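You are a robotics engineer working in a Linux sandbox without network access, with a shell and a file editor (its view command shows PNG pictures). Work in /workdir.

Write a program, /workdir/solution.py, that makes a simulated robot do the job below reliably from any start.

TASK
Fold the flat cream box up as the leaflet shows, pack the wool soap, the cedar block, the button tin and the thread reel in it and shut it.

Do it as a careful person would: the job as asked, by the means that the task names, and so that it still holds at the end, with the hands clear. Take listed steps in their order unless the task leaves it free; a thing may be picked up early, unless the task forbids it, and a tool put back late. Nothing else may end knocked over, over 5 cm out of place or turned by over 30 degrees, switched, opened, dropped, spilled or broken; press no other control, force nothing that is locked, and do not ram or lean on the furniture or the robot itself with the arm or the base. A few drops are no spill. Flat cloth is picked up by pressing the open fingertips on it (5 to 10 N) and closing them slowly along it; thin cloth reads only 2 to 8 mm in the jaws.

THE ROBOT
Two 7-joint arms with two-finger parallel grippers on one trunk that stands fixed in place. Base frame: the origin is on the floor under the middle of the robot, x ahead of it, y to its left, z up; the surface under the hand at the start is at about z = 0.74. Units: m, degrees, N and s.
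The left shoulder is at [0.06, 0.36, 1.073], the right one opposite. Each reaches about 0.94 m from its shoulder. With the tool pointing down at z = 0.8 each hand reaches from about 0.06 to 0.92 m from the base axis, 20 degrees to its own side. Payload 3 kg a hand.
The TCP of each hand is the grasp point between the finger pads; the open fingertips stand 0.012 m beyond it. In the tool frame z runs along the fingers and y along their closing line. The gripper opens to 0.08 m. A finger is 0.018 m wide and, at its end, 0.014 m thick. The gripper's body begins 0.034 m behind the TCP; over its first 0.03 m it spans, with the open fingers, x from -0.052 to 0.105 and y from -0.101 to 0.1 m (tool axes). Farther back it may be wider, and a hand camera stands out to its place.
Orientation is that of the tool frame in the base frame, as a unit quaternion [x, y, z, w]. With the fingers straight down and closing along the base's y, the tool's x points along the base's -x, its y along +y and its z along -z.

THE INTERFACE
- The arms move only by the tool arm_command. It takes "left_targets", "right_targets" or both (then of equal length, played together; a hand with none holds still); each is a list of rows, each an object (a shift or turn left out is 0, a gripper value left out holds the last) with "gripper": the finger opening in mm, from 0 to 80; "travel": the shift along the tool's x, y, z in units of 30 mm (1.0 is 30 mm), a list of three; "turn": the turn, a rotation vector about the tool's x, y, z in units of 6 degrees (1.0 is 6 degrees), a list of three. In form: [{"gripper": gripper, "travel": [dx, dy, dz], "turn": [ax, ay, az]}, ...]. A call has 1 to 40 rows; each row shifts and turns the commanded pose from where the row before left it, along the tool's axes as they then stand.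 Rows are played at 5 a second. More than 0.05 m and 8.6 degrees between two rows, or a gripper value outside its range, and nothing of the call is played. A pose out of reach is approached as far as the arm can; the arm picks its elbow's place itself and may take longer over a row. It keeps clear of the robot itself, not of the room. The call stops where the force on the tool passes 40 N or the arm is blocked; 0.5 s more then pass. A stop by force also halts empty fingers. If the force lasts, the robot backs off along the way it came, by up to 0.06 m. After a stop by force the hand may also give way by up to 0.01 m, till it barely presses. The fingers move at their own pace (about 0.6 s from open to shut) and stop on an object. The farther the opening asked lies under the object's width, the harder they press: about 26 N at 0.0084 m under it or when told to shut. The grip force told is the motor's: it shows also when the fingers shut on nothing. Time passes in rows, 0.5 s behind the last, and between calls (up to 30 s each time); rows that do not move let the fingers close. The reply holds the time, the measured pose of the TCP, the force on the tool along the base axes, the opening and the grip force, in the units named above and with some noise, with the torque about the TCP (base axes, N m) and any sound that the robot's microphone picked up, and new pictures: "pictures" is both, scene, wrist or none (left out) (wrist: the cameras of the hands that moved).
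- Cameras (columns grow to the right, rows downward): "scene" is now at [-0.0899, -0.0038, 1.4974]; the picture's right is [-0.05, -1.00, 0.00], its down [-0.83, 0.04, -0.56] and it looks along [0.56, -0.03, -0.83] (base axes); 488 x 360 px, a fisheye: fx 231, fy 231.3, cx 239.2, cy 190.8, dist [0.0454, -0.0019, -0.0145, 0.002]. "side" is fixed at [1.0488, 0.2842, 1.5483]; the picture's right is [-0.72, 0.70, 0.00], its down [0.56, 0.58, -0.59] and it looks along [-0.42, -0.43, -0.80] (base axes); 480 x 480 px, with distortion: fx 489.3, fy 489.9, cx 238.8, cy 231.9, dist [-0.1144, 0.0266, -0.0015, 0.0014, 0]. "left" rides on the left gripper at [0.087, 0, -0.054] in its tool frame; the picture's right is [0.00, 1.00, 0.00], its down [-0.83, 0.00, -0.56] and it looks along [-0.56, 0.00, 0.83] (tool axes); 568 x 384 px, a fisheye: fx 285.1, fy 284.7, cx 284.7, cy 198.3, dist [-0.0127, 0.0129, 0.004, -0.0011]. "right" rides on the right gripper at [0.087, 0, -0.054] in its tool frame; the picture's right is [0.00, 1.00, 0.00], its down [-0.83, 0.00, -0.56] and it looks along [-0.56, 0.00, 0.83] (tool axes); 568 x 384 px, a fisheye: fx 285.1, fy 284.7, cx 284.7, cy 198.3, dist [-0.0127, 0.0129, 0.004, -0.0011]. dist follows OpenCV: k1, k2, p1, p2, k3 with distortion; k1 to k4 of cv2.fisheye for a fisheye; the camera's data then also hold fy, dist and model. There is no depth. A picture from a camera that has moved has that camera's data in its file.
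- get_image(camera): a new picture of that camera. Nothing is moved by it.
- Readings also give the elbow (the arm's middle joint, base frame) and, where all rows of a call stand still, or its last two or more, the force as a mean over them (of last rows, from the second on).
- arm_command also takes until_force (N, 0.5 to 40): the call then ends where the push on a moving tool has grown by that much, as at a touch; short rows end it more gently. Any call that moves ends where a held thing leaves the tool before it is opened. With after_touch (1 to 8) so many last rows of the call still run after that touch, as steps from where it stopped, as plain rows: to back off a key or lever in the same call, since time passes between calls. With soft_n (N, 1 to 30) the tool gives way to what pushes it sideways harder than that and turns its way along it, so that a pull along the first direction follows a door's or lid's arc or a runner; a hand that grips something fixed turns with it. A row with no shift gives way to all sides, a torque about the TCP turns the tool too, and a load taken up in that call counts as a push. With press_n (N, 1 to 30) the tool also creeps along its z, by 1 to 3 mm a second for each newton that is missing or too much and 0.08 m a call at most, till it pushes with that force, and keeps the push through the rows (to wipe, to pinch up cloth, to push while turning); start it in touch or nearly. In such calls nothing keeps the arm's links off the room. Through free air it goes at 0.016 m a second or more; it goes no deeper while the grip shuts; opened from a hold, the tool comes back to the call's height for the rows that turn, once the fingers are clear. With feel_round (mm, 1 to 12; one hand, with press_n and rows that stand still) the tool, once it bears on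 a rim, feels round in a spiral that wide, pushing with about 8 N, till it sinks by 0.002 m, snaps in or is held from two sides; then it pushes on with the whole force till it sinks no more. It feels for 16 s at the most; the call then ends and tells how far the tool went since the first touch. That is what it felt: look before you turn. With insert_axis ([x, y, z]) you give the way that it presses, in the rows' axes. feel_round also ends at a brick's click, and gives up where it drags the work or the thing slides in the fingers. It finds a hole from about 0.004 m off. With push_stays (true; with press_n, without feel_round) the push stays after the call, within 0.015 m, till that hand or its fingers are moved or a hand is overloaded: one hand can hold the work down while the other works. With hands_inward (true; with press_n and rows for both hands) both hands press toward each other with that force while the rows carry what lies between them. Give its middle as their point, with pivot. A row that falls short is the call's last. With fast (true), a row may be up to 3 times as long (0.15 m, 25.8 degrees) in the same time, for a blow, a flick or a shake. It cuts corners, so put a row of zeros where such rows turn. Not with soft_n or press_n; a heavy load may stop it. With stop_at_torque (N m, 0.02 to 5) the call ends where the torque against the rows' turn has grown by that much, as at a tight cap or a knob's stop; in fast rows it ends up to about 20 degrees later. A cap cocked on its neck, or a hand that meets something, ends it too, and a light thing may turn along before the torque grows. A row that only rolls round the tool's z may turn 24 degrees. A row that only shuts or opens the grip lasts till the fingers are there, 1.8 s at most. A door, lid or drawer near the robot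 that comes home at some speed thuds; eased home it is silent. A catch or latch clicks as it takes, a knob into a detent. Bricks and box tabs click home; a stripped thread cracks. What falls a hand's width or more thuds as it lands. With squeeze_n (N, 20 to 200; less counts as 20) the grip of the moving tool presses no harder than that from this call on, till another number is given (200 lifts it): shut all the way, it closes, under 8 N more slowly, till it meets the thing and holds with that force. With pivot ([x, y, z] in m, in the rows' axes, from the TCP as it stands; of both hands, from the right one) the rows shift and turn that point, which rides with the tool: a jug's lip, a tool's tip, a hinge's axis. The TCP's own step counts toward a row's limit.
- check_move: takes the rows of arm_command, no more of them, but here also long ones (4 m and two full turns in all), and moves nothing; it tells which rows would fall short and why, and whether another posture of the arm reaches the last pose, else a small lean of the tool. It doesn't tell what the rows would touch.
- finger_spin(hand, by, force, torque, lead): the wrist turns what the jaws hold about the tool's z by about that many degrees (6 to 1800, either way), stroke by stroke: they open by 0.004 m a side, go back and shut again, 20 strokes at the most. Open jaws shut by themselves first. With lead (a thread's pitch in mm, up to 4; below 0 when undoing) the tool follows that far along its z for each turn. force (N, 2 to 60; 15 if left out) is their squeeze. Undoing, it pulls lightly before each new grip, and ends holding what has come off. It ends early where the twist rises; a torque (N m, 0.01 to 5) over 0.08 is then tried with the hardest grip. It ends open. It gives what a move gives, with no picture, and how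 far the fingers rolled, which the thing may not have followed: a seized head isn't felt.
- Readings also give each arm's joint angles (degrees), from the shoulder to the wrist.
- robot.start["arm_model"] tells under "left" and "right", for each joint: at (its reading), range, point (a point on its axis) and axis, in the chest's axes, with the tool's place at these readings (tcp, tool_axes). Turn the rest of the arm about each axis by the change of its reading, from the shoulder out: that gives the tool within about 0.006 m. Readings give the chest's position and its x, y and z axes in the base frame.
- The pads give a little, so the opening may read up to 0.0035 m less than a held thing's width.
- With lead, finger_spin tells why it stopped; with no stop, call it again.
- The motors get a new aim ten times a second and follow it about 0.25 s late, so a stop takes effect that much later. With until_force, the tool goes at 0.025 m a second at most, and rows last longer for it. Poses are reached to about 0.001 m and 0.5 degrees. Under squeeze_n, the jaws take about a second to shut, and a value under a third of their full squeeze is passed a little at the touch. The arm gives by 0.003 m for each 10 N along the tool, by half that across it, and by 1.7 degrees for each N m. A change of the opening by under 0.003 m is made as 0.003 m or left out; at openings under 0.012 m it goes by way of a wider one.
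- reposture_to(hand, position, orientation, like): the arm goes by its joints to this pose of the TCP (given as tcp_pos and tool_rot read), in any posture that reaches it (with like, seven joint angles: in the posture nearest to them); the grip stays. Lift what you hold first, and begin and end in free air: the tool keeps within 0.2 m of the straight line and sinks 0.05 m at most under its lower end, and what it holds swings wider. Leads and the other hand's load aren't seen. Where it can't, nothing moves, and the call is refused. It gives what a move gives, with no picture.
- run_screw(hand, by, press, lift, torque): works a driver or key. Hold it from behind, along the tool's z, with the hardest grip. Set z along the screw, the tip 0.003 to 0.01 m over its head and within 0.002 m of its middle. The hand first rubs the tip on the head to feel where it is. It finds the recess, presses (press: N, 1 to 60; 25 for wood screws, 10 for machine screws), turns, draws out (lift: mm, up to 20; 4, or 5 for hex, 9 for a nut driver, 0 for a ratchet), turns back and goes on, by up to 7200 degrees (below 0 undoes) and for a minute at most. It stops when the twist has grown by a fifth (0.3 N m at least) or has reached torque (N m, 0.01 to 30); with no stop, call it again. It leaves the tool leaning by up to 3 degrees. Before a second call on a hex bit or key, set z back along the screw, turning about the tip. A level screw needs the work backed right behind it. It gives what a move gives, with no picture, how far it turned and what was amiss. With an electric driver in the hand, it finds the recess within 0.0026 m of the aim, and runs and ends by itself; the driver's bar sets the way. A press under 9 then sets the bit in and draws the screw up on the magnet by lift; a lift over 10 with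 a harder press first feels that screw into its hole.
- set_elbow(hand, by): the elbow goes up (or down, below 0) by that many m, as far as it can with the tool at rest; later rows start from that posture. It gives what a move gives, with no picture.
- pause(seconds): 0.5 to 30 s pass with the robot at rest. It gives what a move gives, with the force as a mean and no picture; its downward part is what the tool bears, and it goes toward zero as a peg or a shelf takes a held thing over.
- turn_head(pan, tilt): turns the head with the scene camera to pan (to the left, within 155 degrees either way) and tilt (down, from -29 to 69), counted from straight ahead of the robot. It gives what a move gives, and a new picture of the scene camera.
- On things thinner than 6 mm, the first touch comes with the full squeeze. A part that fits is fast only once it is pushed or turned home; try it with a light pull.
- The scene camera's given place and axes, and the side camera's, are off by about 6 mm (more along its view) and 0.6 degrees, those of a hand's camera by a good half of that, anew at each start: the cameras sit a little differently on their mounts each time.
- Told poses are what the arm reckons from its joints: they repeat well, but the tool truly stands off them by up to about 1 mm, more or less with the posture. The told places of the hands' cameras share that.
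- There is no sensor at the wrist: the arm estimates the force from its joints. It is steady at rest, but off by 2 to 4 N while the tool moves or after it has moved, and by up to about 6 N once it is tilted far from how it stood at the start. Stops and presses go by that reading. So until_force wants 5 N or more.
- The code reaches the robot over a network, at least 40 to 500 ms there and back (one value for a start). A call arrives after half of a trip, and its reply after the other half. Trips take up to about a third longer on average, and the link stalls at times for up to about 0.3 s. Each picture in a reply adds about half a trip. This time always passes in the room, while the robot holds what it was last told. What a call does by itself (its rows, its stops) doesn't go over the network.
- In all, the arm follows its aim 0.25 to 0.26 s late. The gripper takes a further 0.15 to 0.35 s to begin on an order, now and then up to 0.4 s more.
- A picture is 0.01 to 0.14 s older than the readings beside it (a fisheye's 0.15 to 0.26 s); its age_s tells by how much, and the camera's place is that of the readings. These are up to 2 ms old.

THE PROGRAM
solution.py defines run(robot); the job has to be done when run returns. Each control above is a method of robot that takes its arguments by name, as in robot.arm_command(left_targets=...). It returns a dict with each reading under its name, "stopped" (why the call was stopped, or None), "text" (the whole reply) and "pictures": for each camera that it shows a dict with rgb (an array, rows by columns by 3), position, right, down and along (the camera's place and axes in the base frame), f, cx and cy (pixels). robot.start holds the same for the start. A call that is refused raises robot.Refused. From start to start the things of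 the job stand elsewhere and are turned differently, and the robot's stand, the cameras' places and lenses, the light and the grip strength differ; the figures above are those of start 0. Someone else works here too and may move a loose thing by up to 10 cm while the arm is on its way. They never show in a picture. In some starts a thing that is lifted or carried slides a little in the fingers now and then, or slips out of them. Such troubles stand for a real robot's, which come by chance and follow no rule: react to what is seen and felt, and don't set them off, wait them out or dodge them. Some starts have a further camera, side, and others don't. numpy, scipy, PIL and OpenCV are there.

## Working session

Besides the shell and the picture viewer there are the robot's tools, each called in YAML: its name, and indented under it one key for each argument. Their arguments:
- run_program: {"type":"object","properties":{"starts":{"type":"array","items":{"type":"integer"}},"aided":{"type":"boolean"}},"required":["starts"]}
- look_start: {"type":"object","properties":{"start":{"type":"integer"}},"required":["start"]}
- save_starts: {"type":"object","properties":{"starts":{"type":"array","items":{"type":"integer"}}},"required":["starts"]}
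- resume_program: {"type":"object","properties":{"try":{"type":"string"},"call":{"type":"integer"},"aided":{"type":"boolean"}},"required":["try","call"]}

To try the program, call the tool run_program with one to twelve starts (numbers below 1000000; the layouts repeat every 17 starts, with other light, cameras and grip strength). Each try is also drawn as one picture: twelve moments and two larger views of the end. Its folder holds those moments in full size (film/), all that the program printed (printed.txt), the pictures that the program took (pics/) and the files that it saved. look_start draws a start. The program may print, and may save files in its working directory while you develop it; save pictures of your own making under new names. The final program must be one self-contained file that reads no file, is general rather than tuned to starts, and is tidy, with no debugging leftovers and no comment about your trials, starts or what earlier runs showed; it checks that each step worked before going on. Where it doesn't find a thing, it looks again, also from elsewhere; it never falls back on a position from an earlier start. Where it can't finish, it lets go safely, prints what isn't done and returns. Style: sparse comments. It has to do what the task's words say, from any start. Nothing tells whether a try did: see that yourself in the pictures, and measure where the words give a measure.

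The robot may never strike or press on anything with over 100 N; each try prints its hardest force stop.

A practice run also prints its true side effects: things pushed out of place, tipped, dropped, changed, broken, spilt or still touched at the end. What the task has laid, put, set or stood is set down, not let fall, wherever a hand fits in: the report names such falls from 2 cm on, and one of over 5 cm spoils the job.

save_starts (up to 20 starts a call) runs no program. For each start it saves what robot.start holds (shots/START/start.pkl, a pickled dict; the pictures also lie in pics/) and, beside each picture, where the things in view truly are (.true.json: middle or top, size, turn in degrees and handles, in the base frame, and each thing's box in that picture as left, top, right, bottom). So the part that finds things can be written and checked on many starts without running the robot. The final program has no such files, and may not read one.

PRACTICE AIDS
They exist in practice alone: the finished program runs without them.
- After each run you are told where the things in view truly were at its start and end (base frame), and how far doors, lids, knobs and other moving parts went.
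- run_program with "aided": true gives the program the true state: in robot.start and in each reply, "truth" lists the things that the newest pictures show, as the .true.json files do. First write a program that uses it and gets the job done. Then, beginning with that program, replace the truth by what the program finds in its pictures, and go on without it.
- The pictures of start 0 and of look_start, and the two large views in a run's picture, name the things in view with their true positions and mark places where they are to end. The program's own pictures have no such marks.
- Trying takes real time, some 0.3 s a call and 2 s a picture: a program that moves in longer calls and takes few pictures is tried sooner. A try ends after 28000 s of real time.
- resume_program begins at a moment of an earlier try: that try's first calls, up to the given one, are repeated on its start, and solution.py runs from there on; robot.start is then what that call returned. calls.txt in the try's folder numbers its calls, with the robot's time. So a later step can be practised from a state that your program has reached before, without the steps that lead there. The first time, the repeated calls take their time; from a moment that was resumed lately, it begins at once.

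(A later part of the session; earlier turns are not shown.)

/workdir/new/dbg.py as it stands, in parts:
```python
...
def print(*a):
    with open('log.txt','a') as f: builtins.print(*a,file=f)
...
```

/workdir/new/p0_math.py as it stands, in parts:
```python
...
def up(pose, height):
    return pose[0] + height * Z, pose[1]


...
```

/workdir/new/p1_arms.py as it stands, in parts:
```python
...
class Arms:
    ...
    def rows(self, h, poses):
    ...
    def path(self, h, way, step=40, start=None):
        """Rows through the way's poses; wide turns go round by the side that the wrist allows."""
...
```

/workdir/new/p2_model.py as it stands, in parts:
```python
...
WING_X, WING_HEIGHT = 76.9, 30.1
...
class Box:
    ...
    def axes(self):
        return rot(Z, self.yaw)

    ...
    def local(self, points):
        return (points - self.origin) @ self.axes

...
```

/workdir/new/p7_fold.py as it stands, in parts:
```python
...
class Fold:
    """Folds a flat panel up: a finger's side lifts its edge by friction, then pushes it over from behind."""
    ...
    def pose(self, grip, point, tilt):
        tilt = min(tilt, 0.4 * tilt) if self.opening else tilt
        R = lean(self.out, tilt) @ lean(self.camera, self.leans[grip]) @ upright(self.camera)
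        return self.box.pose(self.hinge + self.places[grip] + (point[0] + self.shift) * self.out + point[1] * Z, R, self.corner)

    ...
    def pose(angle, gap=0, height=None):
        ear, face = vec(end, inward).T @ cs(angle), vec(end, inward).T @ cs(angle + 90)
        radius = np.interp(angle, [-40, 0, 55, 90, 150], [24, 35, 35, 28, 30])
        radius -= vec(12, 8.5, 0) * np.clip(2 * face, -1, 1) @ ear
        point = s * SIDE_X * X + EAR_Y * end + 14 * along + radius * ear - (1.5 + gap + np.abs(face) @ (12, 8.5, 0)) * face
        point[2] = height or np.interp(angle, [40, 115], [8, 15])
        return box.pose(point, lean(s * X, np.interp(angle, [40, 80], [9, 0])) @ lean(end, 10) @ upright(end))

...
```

run_program:
  starts: [72,66,58,56,57,69]
  aided: true

```text
start 72: the program ran to its end; ended at 899 s after 578 calls; force stops 1, the hardest at 40 N; side effects: none; picture: runs/115_start72/film.png
truly, at the start (base frame, m): flat cream box middle [0.627, 0.084, 0.741], turned -8.0 degrees; wool soap middle [0.792, -0.119, 0.749], turned 122.0 degrees; flat cream box inside top [0.628, 0.086, 0.743], turned -8.0 degrees; cedar block middle [0.829, 0.187, 0.749], turned -78.0 degrees; button tin middle [0.454, 0.202, 0.749], turned -39.0 degrees; thread reel middle [0.449, 0.06, 0.75], turned -165.0 degrees; flat cream box left back ear middle [0.54, 0.183, 0.741], turned to 0.0 degrees (shut 90.0, open 0.0); flat cream box left lid wing middle [0.562, 0.265, 0.741], turned to 0.0 degrees (shut 90.0, open 0.0); flat cream box inner wall middle [0.608, -0.046, 0.741], turned to 0.0 degrees (shut 90.0, open 0.0); flat cream box wall top middle [0.611, -0.024, 0.741], turned to 0.0 degrees (shut 90.0, open 0.0); flat cream box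 front wall middle [0.615, -0.001, 0.741], turned to -0.0 degrees (shut 90.0, open 0.0); flat cream box left side middle [0.527, 0.099, 0.741], turned to 0.0 degrees (shut 90.0, open 0.0); flat cream box left front ear middle [0.515, 0.012, 0.741], turned to 0.0 degrees (shut 90.0, open 0.0); flat cream box lid middle [0.652, 0.249, 0.741], turned to -0.0 degrees (shut 90.0, open 0.0); flat cream box back wall middle [0.64, 0.169, 0.741], turned to -0.0 degrees (shut 90.0, open 0.0); flat cream box right front ear middle [0.714, -0.018, 0.741], turned to -0.0 degrees (shut 90.0, open 0.0)
truly, at the end (base frame, m): flat cream box middle [0.615, 0.025, 0.741], turned -1.0 degrees; wool soap middle [0.651, 0.016, 0.752], turned 179.0 degrees; flat cream box inside top [0.615, 0.027, 0.743], turned -1.0 degrees; cedar block middle [0.578, 0.013, 0.752], turned -1.0 degrees; button tin middle [0.586, 0.06, 0.752], turned -41.0 degrees; thread reel middle [0.649, 0.061, 0.753], turned 164.0 degrees; box leaflet middle [0.708, -0.378, 0.873], turned 167.0 degrees; flat cream box back wall middle [0.616, 0.093, 0.761], turned to 86.6 degrees (shut 90.0, open 0.0); flat cream box left back ear middle [0.557, 0.09, 0.761], turned to 89.2 degrees (shut 90.0, open 0.0); flat cream box right back ear middle [0.676, 0.087, 0.761], turned to 89.2 degrees (shut 90.0, open 0.0); flat cream box wall top middle [0.614, -0.039, 0.781], turned to 80.4 degrees (shut 90.0, open 0.0)
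truly, parts that move: flat cream box left back ear turns from 90 (shut) to 0 (open) degrees: 0 at the start, -42.2 to 155.1 on the way, 89.2 at the end; flat cream box left lid wing turns from 90 (shut) to 0 (open) degrees: 0 at the start, 0 to 161.1 on the way, 95.6 at the end; flat cream box inner wall turns from 90 (shut) to 0 (open) degrees: 0 at the start, -0.2 to 100.6 on the way, 98.4 at the end; flat cream box wall top turns from 90 (shut) to 0 (open) degrees: 0 at the start, -0.6 to 98.6 on the way, 80.4 at the end; flat cream box front wall turns from 90 (shut) to 0 (open) degrees: -0 at the start, -0 to 90.8 on the way, 89.3 at the end; flat cream box left side turns from 90 (shut) to 0 (open) degrees: 0 at the start, 0 to 149.8 on the way, 88.9 at the end; flat cream box left front ear turns from 90 (shut) to 0 (open) degrees: 0 at the start, -42.3 to 157.8 on the way, 89.5 at the end; flat cream box lid turns from 90 (shut) to 0 (open) degrees: -0 at the start, -0 to 91.9 on the way, 91.9 at the end

start 66: the program ran to its end; ended at 654 s after 376 calls; force stops 0; side effects: none; picture: runs/115_start66/film.png
truly, at the start (base frame, m): flat cream box middle [0.684, 0.075, 0.741], turned 160.0 degrees; wool soap middle [0.853, -0.043, 0.749], turned 25.0 degrees; flat cream box inside top [0.683, 0.074, 0.743], turned 160.0 degrees; cedar block middle [0.878, 0.155, 0.749], turned -126.0 degrees; button tin middle [0.482, 0.121, 0.749], turned -70.0 degrees; thread reel middle [0.478, -0.025, 0.75], turned 47.0 degrees; flat cream box lid flap middle [0.601, -0.154, 0.741], turned to 0.0 degrees (shut 90.0, open 0.0); flat cream box lid middle [0.627, -0.082, 0.741], turned to -0.0 degrees (shut 90.0, open 0.0); box leaflet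 middle [0.641, -0.35, 0.873], turned 168.0 degrees; flat cream box right lid wing middle [0.54, -0.053, 0.741], turned to 0.0 degrees (shut 90.0, open 0.0); flat cream box left lid wing middle [0.712, -0.115, 0.741], turned to 0.0 degrees (shut 90.0, open 0.0); flat cream box right front ear middle [0.619, 0.192, 0.741], turned to -0.0 degrees (shut 90.0, open 0.0); flat cream box right side middle [0.589, 0.11, 0.741], turned to 0.0 degrees (shut 90.0, open 0.0); flat cream box back wall middle [0.655, -0.006, 0.741], turned to -0.0 degrees (shut 90.0, open 0.0); flat cream box right back ear middle [0.56, 0.029, 0.741], turned to 0.0 degrees (shut 90.0, open 0.0); flat cream box left back ear middle [0.75, -0.039, 0.741], turned to 0.0 degrees (shut 90.0, open 0.0)
truly, at the end (base frame, m): flat cream box middle [0.591, 0.17, 0.742], turned 179.0 degrees; wool soap middle [0.853, -0.043, 0.749], turned 25.0 degrees; flat cream box inside top [0.591, 0.168, 0.743], turned 179.0 degrees; cedar block middle [0.878, 0.155, 0.749], turned -126.0 degrees; button tin middle [0.444, -0.087, 0.749], turned -70.0 degrees; thread reel middle [0.759, -0.083, 0.75], turned 47.0 degrees; flat cream box left back ear middle [0.65, 0.105, 0.762], turned to 89.4 degrees (shut 90.0, open 0.0); flat cream box right back ear middle [0.53, 0.107, 0.762], turned to 88.4 degrees (shut 90.0, open 0.0); flat cream box lid flap middle [0.587, -0.074, 0.742], turned to 0.0 degrees (shut 90.0, open 0.0); flat cream box wall top middle [0.592, 0.233, 0.781], turned to 80.8 degrees (shut 90.0, open 0.0); flat cream box back wall middle [0.59, 0.083, 0.742], turned to -0.0 degrees (shut 90.0, open 0.0); flat cream box left side middle [0.673, 0.168, 0.761], turned to 88.3 degrees (shut 90.0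, open 0.0); flat cream box right side middle [0.509, 0.171, 0.761], turned to 88.3 degrees (shut 90.0, open 0.0); flat cream box inner wall middle [0.592, 0.229, 0.762], turned to 98.0 degrees (shut 90.0, open 0.0); flat cream box lid middle [0.588, 0.002, 0.742], turned to 0.0 degrees (shut 90.0, open 0.0); flat cream box front wall middle [0.592, 0.236, 0.761], turned to 89.3 degrees (shut 90.0, open 0.0)
truly, parts that move: flat cream box lid flap turns from 90 (shut) to 0 (open) degrees: 0 at the start, 0 to 0.1 on the way, 0 at the end; flat cream box lid turns from 90 (shut) to 0 (open) degrees: -0 at the start, -0 to 0.1 on the way, 0 at the end; flat cream box right lid wing turns from 90 (shut) to 0 (open) degrees: 0 at the start, 0 to 0.1 on the way, 0.1 at the end; flat cream box left lid wing turns from 90 (shut) to 0 (open) degrees: 0 at the start, 0 to 0.1 on the way, 0.1 at the end; flat cream box right front ear turns from 90 (shut) to 0 (open) degrees: -0 at the start, -34.4 to 159.6 on the way, 89.5 at the end; flat cream box right side turns from 90 (shut) to 0 (open) degrees: 0 at the start, 0 to 147.9 on the way, 88.3 at the end; flat cream box back wall turns from 90 (shut) to 0 (open) degrees: -0 at the start, -0 to -0 on the way, -0 at the end; flat cream box right back ear turns from 90 (shut) to 0 (open) degrees: 0 at the start, -34.3 to 155.2 on the way, 88.4 at the end

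start 58: the program ran to its end; ended at 552 s after 338 calls; force stops 0; side effects: none; picture: runs/115_start58/film.png
truly, at the start (base frame, m): flat cream box middle [0.593, 0.107, 0.741], turned -180.0 degrees; wool soap middle [0.833, -0.011, 0.749], turned 116.0 degrees; flat cream box inside top [0.593, 0.105, 0.743], turned -180.0 degrees; cedar block middle [0.814, 0.106, 0.749], turned -40.0 degrees; button tin middle [0.41, 0.187, 0.749], turned -52.0 degrees; thread reel middle [0.399, -0.024, 0.75], turned 178.0 degrees; flat cream box inner wall middle [0.592, 0.239, 0.741], turned to -0.0 degrees (shut 90.0, open 0.0); flat cream box wall top middle [0.592, 0.216, 0.741], turned to -0.0 degrees (shut 90.0, open 0.0); flat cream box front wall middle [0.592, 0.193, 0.741], turned to -0.0 degrees (shut 90.0, open 0.0); flat cream box right front ear middle [0.491, 0.194, 0.741], turned to 0.0 degrees (shut 90.0, open 0.0); flat cream box left front ear middle [0.693, 0.195, 0.741], turned to 0.0 degrees (shut 90.0, open 0.0); flat cream box right side middle [0.491, 0.106, 0.741], turned to 0.0 degrees (shut 90.0, open 0.0); flat cream box left side middle [0.694, 0.108, 0.741], turned to 0.0 degrees (shut 90.0, open 0.0); flat cream box lid flap middle [0.595, -0.137, 0.741], turned to 0.0 degrees (shut 90.0, open 0.0); flat cream box lid middle [0.594, -0.06, 0.741], turned to -0.0 degrees (shut 90.0, open 0.0); flat cream box right lid wing middle [0.503, -0.063, 0.741], turned to 0.0 degrees (shut 90.0, open 0.0)
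truly, at the end (base frame, m): flat cream box middle [0.578, 0.119, 0.742], turned 180.0 degrees; wool soap middle [0.833, -0.011, 0.749], turned 116.0 degrees; flat cream box inside top [0.578, 0.118, 0.743], turned 180.0 degrees; cedar block middle [0.814, 0.106, 0.749], turned -40.0 degrees; button tin middle [0.38, 0.188, 0.749], turned -52.0 degrees; thread reel middle [0.384, -0.025, 0.75], turned 178.0 degrees; flat cream box left back ear middle [0.638, 0.056, 0.761], turned to 89.5 degrees (shut 90.0, open 0.0); flat cream box right back ear middle [0.519, 0.055, 0.761], turned to 87.6 degrees (shut 90.0, open 0.0); flat cream box lid flap middle [0.578, -0.125, 0.742], turned to 0.2 degrees (shut 90.0, open 0.0); flat cream box wall top middle [0.578, 0.183, 0.781], turned to 80.0 degrees (shut 90.0, open 0.0); flat cream box back wall middle [0.578, 0.033, 0.742], turned to -0.0 degrees (shut 90.0, open 0.0); flat cream box left side middle [0.66, 0.119, 0.761], turned to 88.3 degrees (shut 90.0, open 0.0); flat cream box right side middle [0.497, 0.119, 0.761], turned to 90.7 degrees (shut 90.0, open 0.0); flat cream box inner wall middle [0.578, 0.179, 0.762], turned to 98.8 degrees (shut 90.0, open 0.0); flat cream box lid middle [0.578, -0.048, 0.741], turned to 0.0 degrees (shut 90.0, open 0.0); flat cream box front wall middle [0.578, 0.186, 0.761], turned to 89.3 degrees (shut 90.0, open 0.0)
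truly, parts that move: flat cream box inner wall turns from 90 (shut) to 0 (open) degrees: -0 at the start, -0 to 101.3 on the way, 98.8 at the end; flat cream box wall top turns from 90 (shut) to 0 (open) degrees: -0 at the start, -0 to 98.7 on the way, 80 at the end; flat cream box front wall turns from 90 (shut) to 0 (open) degrees: -0 at the start, -0 to 90.8 on the way, 89.3 at the end; flat cream box right front ear turns from 90 (shut) to 0 (open) degrees: 0 at the start, -53.7 to 156.3 on the way, 89.5 at the end; flat cream box left front ear turns from 90 (shut) to 0 (open) degrees: 0 at the start, -30.7 to 157.5 on the way, 89.5 at the end; flat cream box right side turns from 90 (shut) to 0 (open) degrees: 0 at the start, 0 to 152.9 on the way, 90.7 at the end; flat cream box left side turns from 90 (shut) to 0 (open) degrees: 0 at the start, 0 to 147 on the way, 88.3 at the end; flat cream box lid flap turns from 90 (shut) to 0 (open) degrees: 0 at the start, 0 to 0.2 on the way, 0.2 at the end

start 56: the program ran to its end; ended at 888 s after 558 calls; force stops 0; side effects: none; picture: runs/115_start56/film.png
truly, at the start (base frame, m): flat cream box middle [0.611, 0.008, 0.741], turned 154.0 degrees; wool soap middle [0.883, 0.084, 0.749], turned 78.0 degrees; flat cream box inside top [0.61, 0.006, 0.743], turned 154.0 degrees; cedar block middle [0.776, -0.058, 0.749], turned 86.0 degrees; button tin middle [0.377, -0.031, 0.749], turned -28.0 degrees; thread reel middle [0.403, 0.071, 0.75], turned -82.0 degrees; box leaflet middle [0.647, -0.451, 0.873], turned -179.0 degrees; flat cream box left lid wing middle [0.618, -0.185, 0.741], turned to 0.0 degrees (shut 90.0, open 0.0); flat cream box right front ear middle [0.558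, 0.131, 0.741], turned to -0.0 degrees (shut 90.0, open 0.0); flat cream box left back ear middle [0.664, -0.113, 0.741], turned to 0.0 degrees (shut 90.0, open 0.0); flat cream box lid middle [0.537, -0.143, 0.741], turned to -0.0 degrees (shut 90.0, open 0.0); flat cream box lid flap middle [0.504, -0.211, 0.741], turned to 0.0 degrees (shut 90.0, open 0.0); flat cream box inner wall middle [0.668, 0.126, 0.741], turned to 0.0 degrees (shut 90.0, open 0.0); flat cream box back wall middle [0.573, -0.07, 0.741], turned to -0.0 degrees (shut 90.0, open 0.0); flat cream box wall top middle [0.659, 0.106, 0.741], turned to -0.0 degrees (shut 90.0, open 0.0); flat cream box front wall middle [0.649, 0.085, 0.741], turned to -0.0 degrees (shut 90.0, open 0.0)
truly, at the end (base frame, m): flat cream box middle [0.581, 0.054, 0.741], turned 179.0 degrees; wool soap middle [0.545, 0.062, 0.752], turned 179.0 degrees; flat cream box inside top [0.581, 0.053, 0.743], turned 179.0 degrees; cedar block middle [0.617, 0.065, 0.752], turned 179.0 degrees; button tin middle [0.61, 0.02, 0.752], turned -28.0 degrees; thread reel middle [0.547, 0.02, 0.753], turned -83.0 degrees; box leaflet middle [0.647, -0.451, 0.873], turned -179.0 degrees; flat cream box wall top middle [0.582, 0.118, 0.781], turned to 80.7 degrees (shut 90.0, open 0.0); flat cream box front wall middle [0.582, 0.121, 0.761], turned to 89.3 degrees (shut 90.0, open 0.0); flat cream box lid flap middle [0.582, 0.109, 0.766], turned to 86.1 degrees (shut 90.0, open 0.0); flat cream box inner wall middle [0.582, 0.114, 0.762], turned to 98.1 degrees (shut 90.0, open 0.0); flat cream box left front ear middle [0.64, 0.116, 0.761], turned to 89.5 degrees (shut 90.0, open 0.0); flat cream box right front ear middle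 [0.525, 0.119, 0.761], turned to 89.5 degrees (shut 90.0, open 0.0); flat cream box lid middle [0.58, 0.047, 0.781], turned to 93.0 degrees (shut 90.0, open 0.0)
truly, parts that move: flat cream box left lid wing turns from 90 (shut) to 0 (open) degrees: 0 at the start, 0 to 160.4 on the way, 94.8 at the end; flat cream box right front ear turns from 90 (shut) to 0 (open) degrees: -0 at the start, -55.1 to 157.1 on the way, 89.5 at the end; flat cream box left back ear turns from 90 (shut) to 0 (open) degrees: 0 at the start, -27.9 to 154.4 on the way, 89.2 at the end; flat cream box lid turns from 90 (shut) to 0 (open) degrees: -0 at the start, -0 to 93 on the way, 93 at the end; flat cream box lid flap turns from 90 (shut) to 0 (open) degrees: 0 at the start, 0 to 104.1 on the way, 86.1 at the end; flat cream box inner wall turns from 90 (shut) to 0 (open) degrees: 0 at the start, 0 to 108.3 on the way, 98.1 at the end; flat cream box back wall turns from 90 (shut) to 0 (open) degrees: -0 at the start, -0.1 to 90.6 on the way, 86.7 at the end; flat cream box wall top turns from 90 (shut) to 0 (open) degrees: -0 at the start, -0.1 to 98.8 on the way, 80.7 at the end

start 57: the program ran to its end; ended at 940 s after 544 calls; force stops 0; side effects: none; picture: runs/115_start57/film.png
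truly, at the start (base frame, m): flat cream box middle [0.642, 0.014, 0.741], turned 157.0 degrees; wool soap middle [0.834, 0.102, 0.749], turned 171.0 degrees; flat cream box inside top [0.641, 0.012, 0.743], turned 157.0 degrees; cedar block middle [0.825, -0.099, 0.749], turned 134.0 degrees; button tin middle [0.393, 0.032, 0.749], turned 109.0 degrees; thread reel middle [0.484, 0.082, 0.75], turned 93.0 degrees; box leaflet middle [0.616, -0.431, 0.873], turned -165.0 degrees; flat cream box right front ear middle [0.583, 0.133, 0.741], turned to -0.0 degrees (shut 90.0, open 0.0); flat cream box inner wall middle [0.693, 0.135, 0.741], turned to 0.0 degrees (shut 90.0, open 0.0); flat cream box lid flap middle [0.547, -0.211, 0.741], turned to 0.0 degrees (shut 90.0, open 0.0); flat cream box wall top middle [0.685, 0.114, 0.741], turned to -0.0 degrees (shut 90.0, open 0.0); flat cream box front wall middle [0.676, 0.093, 0.741], turned to -0.0 degrees (shut 90.0, open 0.0); flat cream box left lid wing middle [0.66, -0.178, 0.741], turned to 0.0 degrees (shut 90.0, open 0.0); flat cream box lid middle [0.577, -0.141, 0.741], turned to -0.0 degrees (shut 90.0, open 0.0); flat cream box right side middle [0.549, 0.053, 0.741], turned to 0.0 degrees (shut 90.0, open 0.0); flat cream box right lid wing middle [0.492, -0.107, 0.741], turned to 0.0 degrees (shut 90.0, open 0.0)
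truly, at the end (base frame, m): flat cream box middle [0.588, 0.053, 0.741], turned 178.0 degrees; wool soap middle [0.552, 0.06, 0.752], turned 179.0 degrees; flat cream box inside top [0.588, 0.051, 0.743], turned 178.0 degrees; cedar block middle [0.623, 0.062, 0.752], turned -1.0 degrees; button tin middle [0.618, 0.019, 0.752], turned 108.0 degrees; thread reel middle [0.555, 0.018, 0.753], turned 40.0 degrees; box leaflet middle [0.616, -0.431, 0.873], turned -165.0 degrees; flat cream box wall top middle [0.59, 0.116, 0.781], turned to 80.2 degrees (shut 90.0, open 0.0); flat cream box front wall middle [0.59, 0.12, 0.761], turned to 89.3 degrees (shut 90.0, open 0.0); flat cream box inner wall middle [0.59, 0.113, 0.762], turned to 98.6 degrees (shut 90.0, open 0.0); flat cream box lid flap middle [0.589, 0.108, 0.766], turned to 86.0 degrees (shut 90.0, open 0.0); flat cream box left front ear middle [0.647, 0.115, 0.761], turned to 89.5 degrees (shut 90.0, open 0.0); flat cream box right front ear middle [0.532, 0.118, 0.761], turned to 89.5 degrees (shut 90.0, open 0.0); flat cream box lid middle [0.588, 0.046, 0.781], turned to 93.1 degrees (shut 90.0, open 0.0)
truly, parts that move: flat cream box right front ear turns from 90 (shut) to 0 (open) degrees: -0 at the start, -31 to 160 on the way, 89.5 at the end; flat cream box inner wall turns from 90 (shut) to 0 (open) degrees: 0 at the start, 0 to 101.3 on the way, 98.6 at the end; flat cream box lid flap turns from 90 (shut) to 0 (open) degrees: 0 at the start, 0 to 106.8 on the way, 86 at the end; flat cream box wall top turns from 90 (shut) to 0 (open) degrees: -0 at the start, -0 to 98.5 on the way, 80.2 at the end; flat cream box front wall turns from 90 (shut) to 0 (open) degrees: -0 at the start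, -0 to 90.8 on the way, 89.3 at the end; flat cream box left lid wing turns from 90 (shut) to 0 (open) degrees: 0 at the start, 0 to 165.6 on the way, 98.3 at the end; flat cream box lid turns from 90 (shut) to 0 (open) degrees: -0 at the start, -0.1 to 93.1 on the way, 93.1 at the end; flat cream box right side turns from 90 (shut) to 0 (open) degrees: 0 at the start, 0 to 147.1 on the way, 88.3 at the end

start 69: the program ran to its end; ended at 1161 s after 557 calls; force stops 0; side effects: none; picture: runs/115_start69/film.png
truly, at the start (base frame, m): flat cream box middle [0.626, -0.014, 0.741], turned -172.0 degrees; wool soap middle [0.839, -0.043, 0.749], turned 42.0 degrees; flat cream box inside top [0.627, -0.015, 0.743], turned -172.0 degrees; cedar block middle [0.793, 0.032, 0.749], turned -13.0 degrees; button tin middle [0.42, 0.098, 0.749], turned 77.0 degrees; thread reel middle [0.426, -0.133, 0.75], turned 128.0 degrees; flat cream box right lid wing middle [0.559, -0.194, 0.741], turned to 0.0 degrees (shut 90.0, open 0.0); flat cream box lid middle [0.649, -0.18, 0.741], turned to -0.0 degrees (shut 90.0, open 0.0); flat cream box lid flap middle [0.659, -0.255, 0.741], turned to 0.0 degrees (shut 90.0, open 0.0); box leaflet middle [0.614, -0.45, 0.873], turned -171.0 degrees; flat cream box right back ear middle [0.538, -0.112, 0.741], turned to 0.0 degrees (shut 90.0, open 0.0); flat cream box back wall middle [0.638, -0.099, 0.741], turned to -0.0 degrees (shut 90.0, open 0.0); flat cream box inner wall middle [0.609, 0.117, 0.741], turned to 0.0 degrees (shut 90.0, open 0.0); flat cream box wall top middle [0.612, 0.094, 0.741], turned to -0.0 degrees (shut 90.0, open 0.0); flat cream box left lid wing middle [0.74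, -0.17, 0.741], turned to 0.0 degrees (shut 90.0, open 0.0); flat cream box front wall middle [0.615, 0.072, 0.741], turned to -0.0 degrees (shut 90.0, open 0.0)
truly, at the end (base frame, m): flat cream box middle [0.58, 0.056, 0.741], turned -180.0 degrees; wool soap middle [0.543, 0.062, 0.752], turned 0.0 degrees; flat cream box inside top [0.58, 0.054, 0.743], turned -180.0 degrees; cedar block middle [0.615, 0.066, 0.752], turned 0.0 degrees; button tin middle [0.611, 0.023, 0.752], turned 77.0 degrees; thread reel middle [0.547, 0.02, 0.753], turned 158.0 degrees; box leaflet middle [0.614, -0.45, 0.873], turned -171.0 degrees; flat cream box wall top middle [0.579, 0.119, 0.781], turned to 80.9 degrees (shut 90.0, open 0.0); flat cream box front wall middle [0.579, 0.123, 0.761], turned to 89.3 degrees (shut 90.0, open 0.0); flat cream box lid flap middle [0.579, 0.111, 0.767], turned to 86.6 degrees (shut 90.0, open 0.0); flat cream box left front ear middle [0.637, 0.12, 0.761], turned to 89.5 degrees (shut 90.0, open 0.0); flat cream box inner wall middle [0.579, 0.115, 0.762], turned to 97.9 degrees (shut 90.0, open 0.0); flat cream box right front ear middle [0.522, 0.119, 0.76], turned to 89.5 degrees (shut 90.0, open 0.0); flat cream box lid middle [0.58, 0.049, 0.781], turned to 92.5 degrees (shut 90.0, open 0.0)
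truly, parts that move: flat cream box right lid wing turns from 90 (shut) to 0 (open) degrees: 0 at the start, 0 to 158.3 on the way, 94.2 at the end; flat cream box lid turns from 90 (shut) to 0 (open) degrees: -0 at the start, -0.1 to 92.5 on the way, 92.5 at the end; flat cream box lid flap turns from 90 (shut) to 0 (open) degrees: 0 at the start, 0 to 110.8 on the way, 86.6 at the end; flat cream box right back ear turns from 90 (shut) to 0 (open) degrees: 0 at the start, -55.1 to 154.8 on the way, 89.3 at the end; flat cream box back wall turns from 90 (shut) to 0 (open) degrees: -0 at the start, -0.1 to 90.6 on the way, 86.7 at the end; flat cream box inner wall turns from 90 (shut) to 0 (open) degrees: 0 at the start, 0 to 108.1 on the way, 97.9 at the end; flat cream box wall top turns from 90 (shut) to 0 (open) degrees: -0 at the start, -0 to 98.9 on the way, 80.9 at the end; flat cream box left lid wing turns from 90 (shut) to 0 (open) degrees: 0 at the start, 0 to 159.5 on the way, 94.6 at the end
```

```bash
cd /workdir/new; ./sm 6; ./el 6
```

```text
02:56:36
=== 115_start56
  survey 39 near 332 left 200 foot -347 | 
  arrange 95  | 52 reel l90/0/10 401,73 off -0,-0 e -1,-1,0,0; 68 ag0.18 ERR[-23.1, 7.0]; 68 ag0.15 ERR[-22.8, 10.3]; 68 ag0.14 ERR[-22.4, 6.5]
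  fold_sides 155  | 116 Rside=9; 133 Rside=90; 155 Lside=87
  fold_ears 201  | 176 Rside=82 Rbe=90 Lside=81 Lbe=91; 201 Rside=91 Rfe=90 Lside=88 Lfe=88
  fold_front 261  | 225 front=11; NOTE 250 click, click; 261 front=89 rim=90(80) inner=77(98)
  fold_wings 330  | R281; 284 Rwing=6; R304; 307 Rwing=95; R313; 330 Lwing=96
  fold_flap 356  | 356 flap=52
  raise_back_wall 391  | R362; R364; R366; NOTE 379 right: row 1 (row 1: the arm would meet the other arm; short by 0.008 m and 2.0 degrees)
  pack 523  | 407 soap l270/-38/13 880,88 off 1,1 e 0,0,0,0; 428 soap l0/0/49 749,121 off 2,0 e 1,1,-1,0; 451 block l270/-19/12 773,-54 off 1,0 e 0,0,2,0; 473 block l180/0/49 749,120 off 0,0 e -1,-0,2,0; 495 tin l90/0/49 376,-29 off 0,-1 e -0,-2,0,0; 516 reel l90/0/49 384,72 off 1,0 e 1,-1,0,0
  shut 555  | 555 back=89 lid=92 flap=45(86)
   ALL DONE
=== 115_start57
  survey 39 near 332 left 196 foot -330 | 
  arrange 113  | 53 tin l90/0/10 392,32 off 0,0 e 0,-1,0,0; INSPECT 80 thread reel [269.  20.] -13 [ 0. 19. 15.] e[ 1. -2.] z10 tilt 0; 80 reel l90/0/10 482,81 off 1,-5 e 1,-2,0,0; 95 ag0.16 ERR[-25.0, 6.5]; 95 ag0.16 ERR[-24.8, 7.2]; 95 ag0.17 ERR[-25.6, -1.5]
  fold_sides 160  | 138 Rside=87; 160 Lside=87
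  fold_ears 206  | 181 Rside=81 Rbe=90 Lside=81 Lbe=90; 206 Rside=88 Rfe=93 Lside=87 Lfe=90
  fold_front 267  | 230 front=13; H251; H252; NOTE 256 click, click; 267 front=90 rim=87(80) inner=78(99)
  fold_wings 330  | R287; 290 Rwing=9; 307 Rwing=95; R313; 330 Lwing=100
  fold_flap 356  | 356 flap=52
  raise_back_wall 390  | R362; R364; NOTE 378 right: row 1 (row 1: the arm would meet the other arm; short by 0.009 m and 2.0 degrees)
  pack 507  | 406 soap l180/-19/51 829,106 off -1,-1 e -2,0,2,0; 428 block r180/-19/51 821,-96 off 0,-1 e 0,0,-1,0; 450 tin l90/0/49 380,32 off -0,-2 e -0,-2,0,0; INSPECT 481 thread reel [143. -70.] 2 None e[ 0. -1.] z10 tilt 0; 481 reel l180/0/15 385,99 off 6,-2 e 0,-1,0,0; 500 reel l150/0/49 446,126 off 1,-2 e 1,-2,0,0
  shut 541  | R509; R511; 541 back=88 lid=93 flap=45(86)
   ALL DONE
=== 115_start58
  survey 39 near 336 left 240 foot -269 | 
  arrange 95  | 53 tin l90/0/11 412,187 off 0,0 e 0,0,0,0; 70 reel r270/0/11 399,-23 off -1,0 e -1,1,0,0
  fold_sides 143  | 120 Rside=89; R126; 143 Lside=87
  fold_ears 189  | 164 Rside=83 Rbe=88 Lside=80 Lbe=91; 189 Rside=90 Rfe=90 Lside=87 Lfe=90
  fold_front 250  | 213 front=13; H234; H236; NOTE 239 click, click; 250 front=90 rim=85(80) inner=82(99)
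   NOTE 259 right: row 2 (row 2: the arm would meet the other arm; short by 0.005 m and 0.0 degrees); folding the right wing: a pose is out of reach; 266 Rwing=4; NOTE 271 right: row 2 (row 2: the arm would meet the other arm; short by 0.003 m and 0.0 degrees); folding the right wing: a pose is out of reach; 278 Rwing=3; NOTE 283 right: row 2 (row 2: the arm would meet the other arm; short by 0.006 m and 1.0 degrees); folding the right wing: a pose is out of reach; 290 Rwing=4; NOTE 295 right: row 2 (row 2: the arm would meet the other arm; short by 0.008 m and 1.0 degrees); folding the right wing: a pose is out of reach; 302 Rwing=4; NOTE 307 right: row 2 (row 2: the arm would meet the other arm; short by 0.008 m and 1.0 degrees); folding the right wing: a pose is out of reach; 314 Rwing=4; NOTE 319 right: row 2 (row 2: the arm would meet the other arm; short by 0.009 m and 1.0 degrees); folding the right wing: a pose is out of reach; 326 Rwing=4; NOTE 331 right: row 2 (row 2: the arm would meet the other arm; short by 0.009 m and 1.0 degrees); folding the right wing: a pose is out of reach; 338 Rwing=4; <run_path>.Failed: folding the right wing did not work ['drive', 'fold_wings', 'fold_panel', 'persist']
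=== 115_start66
  survey 39 near 380 left 244 foot -238 | 
  arrange 113  | 53 tin l90/0/29 481,121 off 0,1 e 0,0,0,0; 70 reel r270/0/11 476,-25 off -1,1 e 0,0,0,0; 86 ag0.09 ERR[-40.7, 5.2]; 86 ag0.08 ERR[-44.2, 5.5]; 86 ag0.09 ERR[-39.3, 4.4]; 95 ag0.18 ERR[-20.5, 0.3]; 95 ag0.17 ERR[-20.7, 1.4]; 95 ag0.17 ERR[-21.2, -3.4]
  fold_sides 160  | 138 Rside=86; 160 Lside=87
  fold_ears 221  | NOTE 174 right: row 1 (row 1: the arm is stretched; short by 0.008 m and 0.0 degrees); folding the ears: a pose is out of reach; 181 Rside=81 Rbe=90 Lside=87; 196 Rside=81 Rbe=90 Lside=80 Lbe=91; 221 Rside=88 Rfe=91 Lside=87 Lfe=90
  fold_front 288  | 245 front=13; H268; NOTE 268 click, click; 288 front=89 rim=89(81) inner=78(98)
   NOTE 297 right: row 2 (row 2: the arm would meet the other arm; short by 0.005 m and 0.0 degrees); folding the right wing: a pose is out of reach; 304 Rwing=4; NOTE 309 right: row 3 (row 3: the arm would meet the other arm; short by 0.036 m and 4.0 degrees); folding the right wing: a pose is out of reach; 316 Rwing=3; NOTE 321 right: row 2 (row 2: the arm would meet the other arm; short by 0.005 m and 0.0 degrees); folding the right wing: a pose is out of reach; 328 Rwing=3; NOTE 333 right: row 2 (row 2: the arm would meet the other arm; short by 0.006 m and 1.0 degrees); folding the right wing: a pose is out of reach; 340 Rwing=4; NOTE 345 right: row 2 (row 2: the arm would meet the other arm; short by 0.008 m and 1.0 degrees); folding the right wing: a pose is out of reach; 352 Rwing=3; NOTE 357 right: row 2 (row 2: the arm would meet the other arm; short by 0.006 m and 1.0 degrees); folding the right wing: a pose is out of reach; 364 Rwing=4; NOTE 369 right: row 2 (row 2: the arm would meet the other arm; short by 0.008 m and 1.0 degrees); folding the right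 wing: a pose is out of reach; 376 Rwing=4; <run_path>.Failed: folding the right wing did not work ['drive', 'fold_wings', 'fold_panel', 'persist']
=== 115_start69
  survey 39 near 332 left 196 foot -351 | 
  arrange 103  | 53 tin l90/0/10 420,97 off 0,-0 e 0,-1,0,0; 69 reel r270/0/10 425,-134 off -1,0 e -2,-0,0,0; 85 ag0.14 ERR[-31.6, -0.4]; 85 ag0.03 ERR[-21.4, 7.6]; 85 ag0.16 ERR[-33.2, -0.9]
  fold_sides 150  | 128 Rside=90; 150 Lside=86
  fold_ears 196  | 171 Rside=83 Rbe=90 Lside=83 Lbe=88; 196 Rside=91 Rfe=91 Lside=88 Lfe=91
  fold_front 257  | 220 front=13; H241; H242; NOTE 246 click, click; 257 front=88 rim=93(80) inner=74(98)
  fold_wings 324  | R277; 280 Rwing=8; 302 Rwing=95; 324 Lwing=96
  fold_flap 350  | 350 flap=52
  raise_back_wall 385  | R356; R358; R360; NOTE 373 right: row 1 (row 1: the arm would meet the other arm; short by 0.008 m and 2.0 degrees)
  pack 498  | 401 soap r345/-29/31 836,-44 off 2,-1 e 1,-1,-1,0; 424 soap l180/0/49 746,123 off -1,-2 e -1,-2,0,0; 448 block l180/-19/51 790,32 off -1,-1 e -1,0,-2,0; 470 tin l90/0/49 380,96 off 0,-2 e -1,-4,0,0; 491 reel l60/0/49 383,-136 off 0,2 e 0,1,0,0
  shut 554  | R501; 531 back=86 lid=90 flap=44(87); 554 back=88 lid=92 flap=44(87)
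   ALL DONE
=== 115_start72
  survey 41 near 376 left 248 foot -252 | R22; R34
  arrange 140  | 54 soap r180/-10/12 788,-116 off 0,1 e 0,1,0,0; button tin: nothing in the fingers; INSPECT 81 button tin [-202.   34.] 9 None e[1. 0.] z9 tilt 0; 81 tin l90/0/28 451,202 off 13,276 e 1,0,0,0; 97 tin r270/0/28 433,148 off 0,-1 e -1,-1,0,0; 114 reel l90/0/10 445,60 off 0,0 e 0,-1,0,0
  fold_sides 187  | 165 Rside=86; 187 Lside=89
  fold_ears 233  | 208 Rside=82 Rbe=88 Lside=81 Lbe=89; 233 Rside=87 Rfe=91 Lside=89 Lfe=91
  fold_front 317  | R238; 258 front=5; STOP 271 stopped in row 1 (left hand):  40 N ; 280 front=14; H303; NOTE 306 click, click; 317 front=89 rim=51(80) inner=102(98)
  fold_wings 366  | 343 Rwing=98; R364; 366 Lwing=96
  fold_flap 395  | R389; R391; R393; 395 flap=51
  raise_back_wall 433  | R401; R403; R409; R411; R413
  pack 542  | 449 soap r180/-10/50 812,-115 off -1,-0 e -2,0,1,0; 471 block l0/19/30 823,189 off -1,2 e -1,1,0,0; 492 block r180/0/49 779,-46 off 0,-1 e 0,-0,-1,0; 514 tin r270/0/49 420,-129 off 1,4 e -1,3,0,0; 521 back=42 flap=51(44) ag0.59; 535 reel r300/0/49 420,60 off 1,0 e -1,-1,0,0; 542 back=42 flap=51(44) ag0.59
  shut 575  | R552; 575 back=88 lid=92 flap=51(87)
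   ALL DONE
115_start58 7 ('336', '240', '-269') 180.5 fly<carry@42:77 carry<carry@44:77 ease_off<attempt@54:77
115_start66 15 ('380', '244', '-238') 160.3 fly<carry@42:74 carry<carry@44:74 ease_off<attempt@54:74
115_start72 4 ('376', '248', '-252') 351.4 come_down<hold@400:36 fly<look@278:63 come_down<pin@281:63
115_start56 5 ('332', '200', '-347') 154.1 fly<look@279:65 ease_off<attempt@301:77 push_over<action@300:79
115_start57 6 ('332', '196', '-330') 157.2 fly<look@285:77 ease_off<attempt@284:93 lift<action@283:94
115_start69 1 ('332', '196', '-351') 187.5 ease_off<attempt@274:100 lift<action@273:101 fly<look@276:107
```

```bash
cd /workdir/runs; f(){ sed 's/lag\[[^]]*\]//g; s/F\[[^]]*\]//g'; }; awk '$1>=246 && $1<=272' 115_start58/trace.txt | f; sed -n '250,272p' 115_start58/calls.txt | tr '\n' ';'; echo; awk '$1>=196 && $1<=218' 103_start41/trace.txt | f; grep "look" 103_start41/log.txt | sed -n 8,10p; ls 115_start58/film
```

```text
246 418 fly<look L[0.2 -107.3 161.8]   g80 R[-0.1 69.7 172.9]   g80 o0.4 e-275
247 420 fly<look L[0.4 -123.9 169.4]   g80 R[-0.2 69.7 172.9]   g80 o0.4 e-275
248 421 fly<look L[0.1 -130 173.1]   g80 R[-0.1 69.8 172.9]   g80 o0.3 e-275
251 424 fly<look L[0.3 13.1 172.6]   g80 R[0.6 214.4 173 ]   g80 o0.3 e-329
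252 426 fly<look L[0.5 50.2 172.5]   g80 R[0.4 249.6 173.1]   g80 o0.3 e-337
255 428 come_down<pin L[-14.7 113.3 116.8]   g80 o0.2 e-337
256 429 come_down<pin L[-14.3 133.8 61.3]   g80 o0.2 e-337
257 432 come_down<pin L[-14.9 133 14.2]   g80 o0.2 e-337
258 434 pin<action L[-14 133.2 5.7]   g80 o0.6 e-337
259 436 come_down<feel_edge l  R[58.1 225.5 144.5]   g0 o0.0 e-335
260 437 ease_off<attempt L[-14 133.2 5.7]   g80 R[57.5 225.3 144.7]   g16 o0.6 e-335
261 438 ease_off<attempt L[-14.4 133.4 10.1]   g80 R[57.5 225.4 148.3]   g16 o0.3 e-335
262 440 fly<look L[-13.7 132.9 138.7]   g80 R[57.5 225.4 148.3]   g16 o0.3 e-335
263 442 fly<look L[-0.4 49.5 173.2]   g80 R[0.1 250.6 173.5]   g80 o0.3 e-338
264 443 fly<look L[-0.5 49.4 173.2]   g80 R[0.2 250.8 173.4]   g80 o0.3 e-338
267 445 come_down<pin L[-13.7 114.5 117.3]   g80 o0.3 e-338
268 446 come_down<pin L[-13.7 134 60.6]   g80 o0.3 e-338
269 449 come_down<pin L[-14.3 133 14.6]   g80 o0.3 e-338
270 452 pin<action L[-13 133.5 5.8]   g80 o0.6 e-338
271 453 come_down<feel_edge l  R[59.9 225.6 144 ]   g0 o0.0 e-335
272 455 ease_off<attempt L[-13 133.5 5.7]   g80 R[58.8 225.5 144.3]   g16 o0.6 e-336
250 421.3 s get_image;251 424.3 s arm_command;252 425.7 s arm_command;253 425.9 s get_image;254 426.2 s get_image;255 427.9 s arm_command;256 429.1 s arm_command;257 431.9 s arm_command;258 434.2 s arm_command;259 436.1 s arm_command;260 437.2 s arm_command;261 438.1 s arm_command;262 440.0 s arm_command;263 441.5 s arm_command;264 442.6 s arm_command;265 442.9 s get_image;266 443.2 s get_image;267 445.2 s arm_command;268 446.5 s arm_command;269 449.2 s arm_command;270 451.6 s arm_command;271 453.2 s arm_command;272 454.6 s arm_command;
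197 362 come_down<pin L[-13.9 133.1 60.9]   g80 e-334
198 365 come_down<pin L[-14.1 133.6 14.5]   g80 e-334
199 367 pin<action L[-13.2 132.9 5.9]   g80 e-334
200 369 come_down<feel_edge l  R[125 179 57.8]   g0 e-318
201 372 come_down<feel_edge l  R[123 179.2 10.5]   g0 e-306
202 373 feel_edge<lift l  R[123.6 179.2 2.9]   g0 e-303
203 374 feel_edge<lift l  R[120.6 179.4 2.9]   g0 e-304
204 375 feel_edge<lift l  R[120.6 179.4 2.9]   g0 e-304
205 377 lift<action l  R[113.8 180 16.7]   g0 e-274
206 379 lift<action l  R[125.5 193.7 16 ]   g0 e-344
207 381 push_over<action l  R[118.8 192.9 3 ]   g0 e-342
208 386 push_over<action l  R[68.4 192.6 13.4]   g0 e-346
210 399 push_over<action l  R[114.3 193.4 57 ]   g0 e-355
211 400 ease_off<attempt L[-14.7 133.1 9.7]   g80 R[113.9 194.1 60.9]   g0 e-358
212 402 fly<look L[-14.4 132.7 139.1]   g80 R[113.1 193.9 137.9]   g0 e-368
213 404 fly<look L[-0.1 49.5 173.7]   g80 R[-1.1 251 172.9]   g80 e-356
216 406 come_down<pin L[14.4 133.9 60.5]   g80 e-356
217 409 come_down<pin L[13.9 134.1 14.2]   g80 e-356
218 411 pin<action L[14.8 133.7 6.1]   g80 e-356
  look 148 ag=0.80 at [575.7 119.1 740.2] 179.8 err [-0.3 -0.9] -0.2 Rside=92 Rfe=91(91) Lside=87(88) Lfe=90(90)
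  look 151 ag=0.80 at [575.7 119.3 740.2] 179.8 err [-0.3 -0.7] -0.2
  look 165 ag=0.80 at [576.5 120.3 740.2] 179.9 err [-0.5 -0.7] -0.1 front=14(12) rim=-2(0) inner=-1(0)
00_0s.png
01_13s.png
02_43s.png
03_67s.png
04_90s.png
05_116s.png
06_164s.png
07_215s.png
08_273s.png
09_342s.png
10_449s.png
11_552s.png
```

View /workdir/runs/115_start58/film.png

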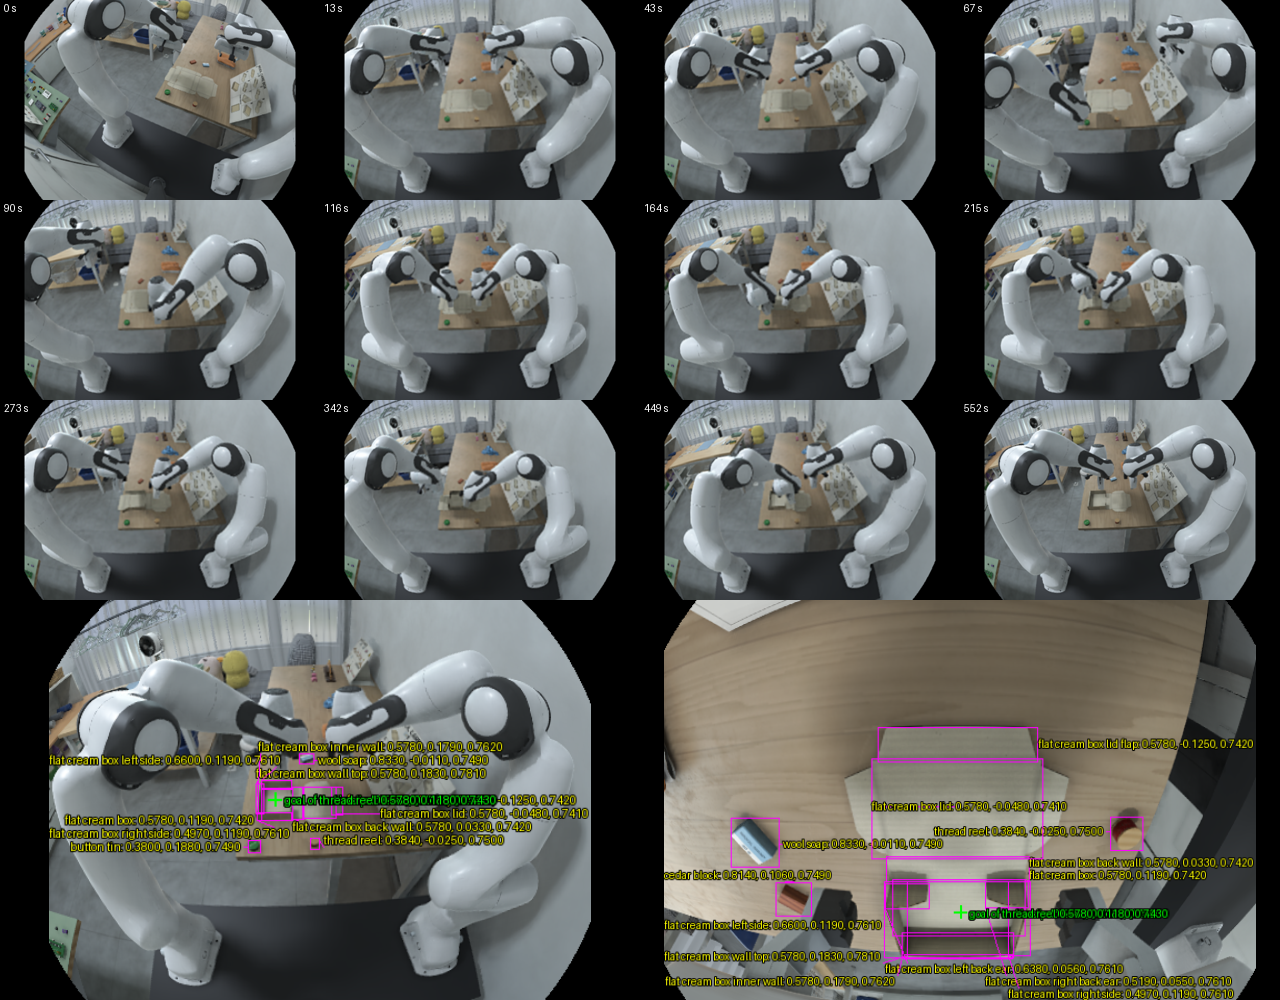

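```bash
cd /workdir/new; cp extra.py extra.plain; cat > extra.py <<'E'
def probe(b):
    a=b.arms; h='right'
    print(a.reply['left_joint angles'],a.reply['right_joint angles'],a.reply['left_elbow'],a.reply['right_elbow'])
    f=Fold(b,h,'right wing',WING_HEIGHT,Y,(187*Y,200*Y)); pose=f.pose(0,(f.length+4,0),-3)
    def chk(tag,way):
        r=b.robot.check_move(right_targets=a.rows(h,a.path(h,way))); print(tag,r['text'][:260].replace('\n',' '))
    for off in (20,45,70):
        above=(pose[0]+b.box.axes@(off*Y)+110*Z,pose[1])
        chk('full %d'%off,[above,up(pose,55),up(pose,55)])
        for k,p in enumerate(a.path(h,[above])): chk('  row %d %s'%(k,b.box.local(p[0])),[p])
STAGES=[probe]
E
./bld 115_start58 250 probe probe
```

```text
(no output)
```

resume_program:
  try: "115_start58"
  call: 258
  aided: true

```text
start 58: the program ran to its end; ended at 439 s after 16 calls; force stops 0; side effects: care box lid is still touched; picture: runs/116_start58/film.png
truly, at the start (base frame, m): flat cream box middle [0.593, 0.107, 0.741], turned -180.0 degrees; wool soap middle [0.833, -0.011, 0.749], turned 116.0 degrees; flat cream box inside top [0.593, 0.105, 0.743], turned -180.0 degrees; cedar block middle [0.814, 0.106, 0.749], turned -40.0 degrees; button tin middle [0.41, 0.187, 0.749], turned -52.0 degrees; thread reel middle [0.399, -0.024, 0.75], turned 178.0 degrees; flat cream box inner wall middle [0.592, 0.239, 0.741], turned to -0.0 degrees (shut 90.0, open 0.0); flat cream box wall top middle [0.592, 0.216, 0.741], turned to -0.0 degrees (shut 90.0, open 0.0); flat cream box front wall middle [0.592, 0.193, 0.741], turned to -0.0 degrees (shut 90.0, open 0.0); flat cream box right front ear middle [0.491, 0.194, 0.741], turned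 to 0.0 degrees (shut 90.0, open 0.0); flat cream box left front ear middle [0.693, 0.195, 0.741], turned to 0.0 degrees (shut 90.0, open 0.0); flat cream box right side middle [0.491, 0.106, 0.741], turned to 0.0 degrees (shut 90.0, open 0.0); flat cream box left side middle [0.694, 0.108, 0.741], turned to 0.0 degrees (shut 90.0, open 0.0); flat cream box lid flap middle [0.595, -0.137, 0.741], turned to 0.0 degrees (shut 90.0, open 0.0); flat cream box lid middle [0.594, -0.06, 0.741], turned to -0.0 degrees (shut 90.0, open 0.0); flat cream box right lid wing middle [0.503, -0.063, 0.741], turned to 0.0 degrees (shut 90.0, open 0.0)
truly, at the end (base frame, m): flat cream box middle [0.579, 0.119, 0.742], turned -180.0 degrees; wool soap middle [0.833, -0.011, 0.749], turned 116.0 degrees; flat cream box inside top [0.579, 0.117, 0.743], turned -180.0 degrees; cedar block middle [0.814, 0.106, 0.749], turned -40.0 degrees; button tin middle [0.38, 0.188, 0.749], turned -52.0 degrees; thread reel middle [0.384, -0.025, 0.75], turned 178.0 degrees; flat cream box lid middle [0.58, -0.049, 0.741], turned to 0.0 degrees (shut 90.0, open 0.0); flat cream box back wall middle [0.58, 0.032, 0.741], turned to -0.0 degrees (shut 90.0, open 0.0); flat cream box left back ear middle [0.64, 0.056, 0.761], turned to 89.6 degrees (shut 90.0, open 0.0); flat cream box left lid wing middle [0.672, -0.051, 0.742], turned to 0.1 degrees (shut 90.0, open 0.0); flat cream box right back ear middle [0.521, 0.054, 0.761], turned to 87.6 degrees (shut 90.0, open 0.0); flat cream box right lid wing middle [0.489, -0.052, 0.742], turned to 0.1 degrees (shut 90.0, open 0.0); flat cream box lid flap middle [0.581, -0.125, 0.742], turned to 0.2 degrees (shut 90.0, open 0.0); flat cream box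 left side middle [0.661, 0.119, 0.761], turned to 88.3 degrees (shut 90.0, open 0.0); flat cream box right side middle [0.498, 0.118, 0.761], turned to 90.7 degrees (shut 90.0, open 0.0); flat cream box inner wall middle [0.579, 0.178, 0.762], turned to 98.8 degrees (shut 90.0, open 0.0)
truly, parts that move: flat cream box inner wall turns from 90 (shut) to 0 (open) degrees: -0 at the start, -0 to 101.3 on the way, 98.8 at the end; flat cream box wall top turns from 90 (shut) to 0 (open) degrees: -0 at the start, -0 to 98.7 on the way, 80 at the end; flat cream box front wall turns from 90 (shut) to 0 (open) degrees: -0 at the start, -0 to 90.8 on the way, 89.3 at the end; flat cream box right front ear turns from 90 (shut) to 0 (open) degrees: 0 at the start, -53.7 to 156.3 on the way, 89.5 at the end; flat cream box left front ear turns from 90 (shut) to 0 (open) degrees: 0 at the start, -30.7 to 157.5 on the way, 89.5 at the end; flat cream box right side turns from 90 (shut) to 0 (open) degrees: 0 at the start, 0 to 152.9 on the way, 90.7 at the end; flat cream box left side turns from 90 (shut) to 0 (open) degrees: 0 at the start, 0 to 147 on the way, 88.3 at the end; flat cream box lid flap turns from 90 (shut) to 0 (open) degrees: 0 at the start, 0 to 0.2 on the way, 0.2 at the end
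```

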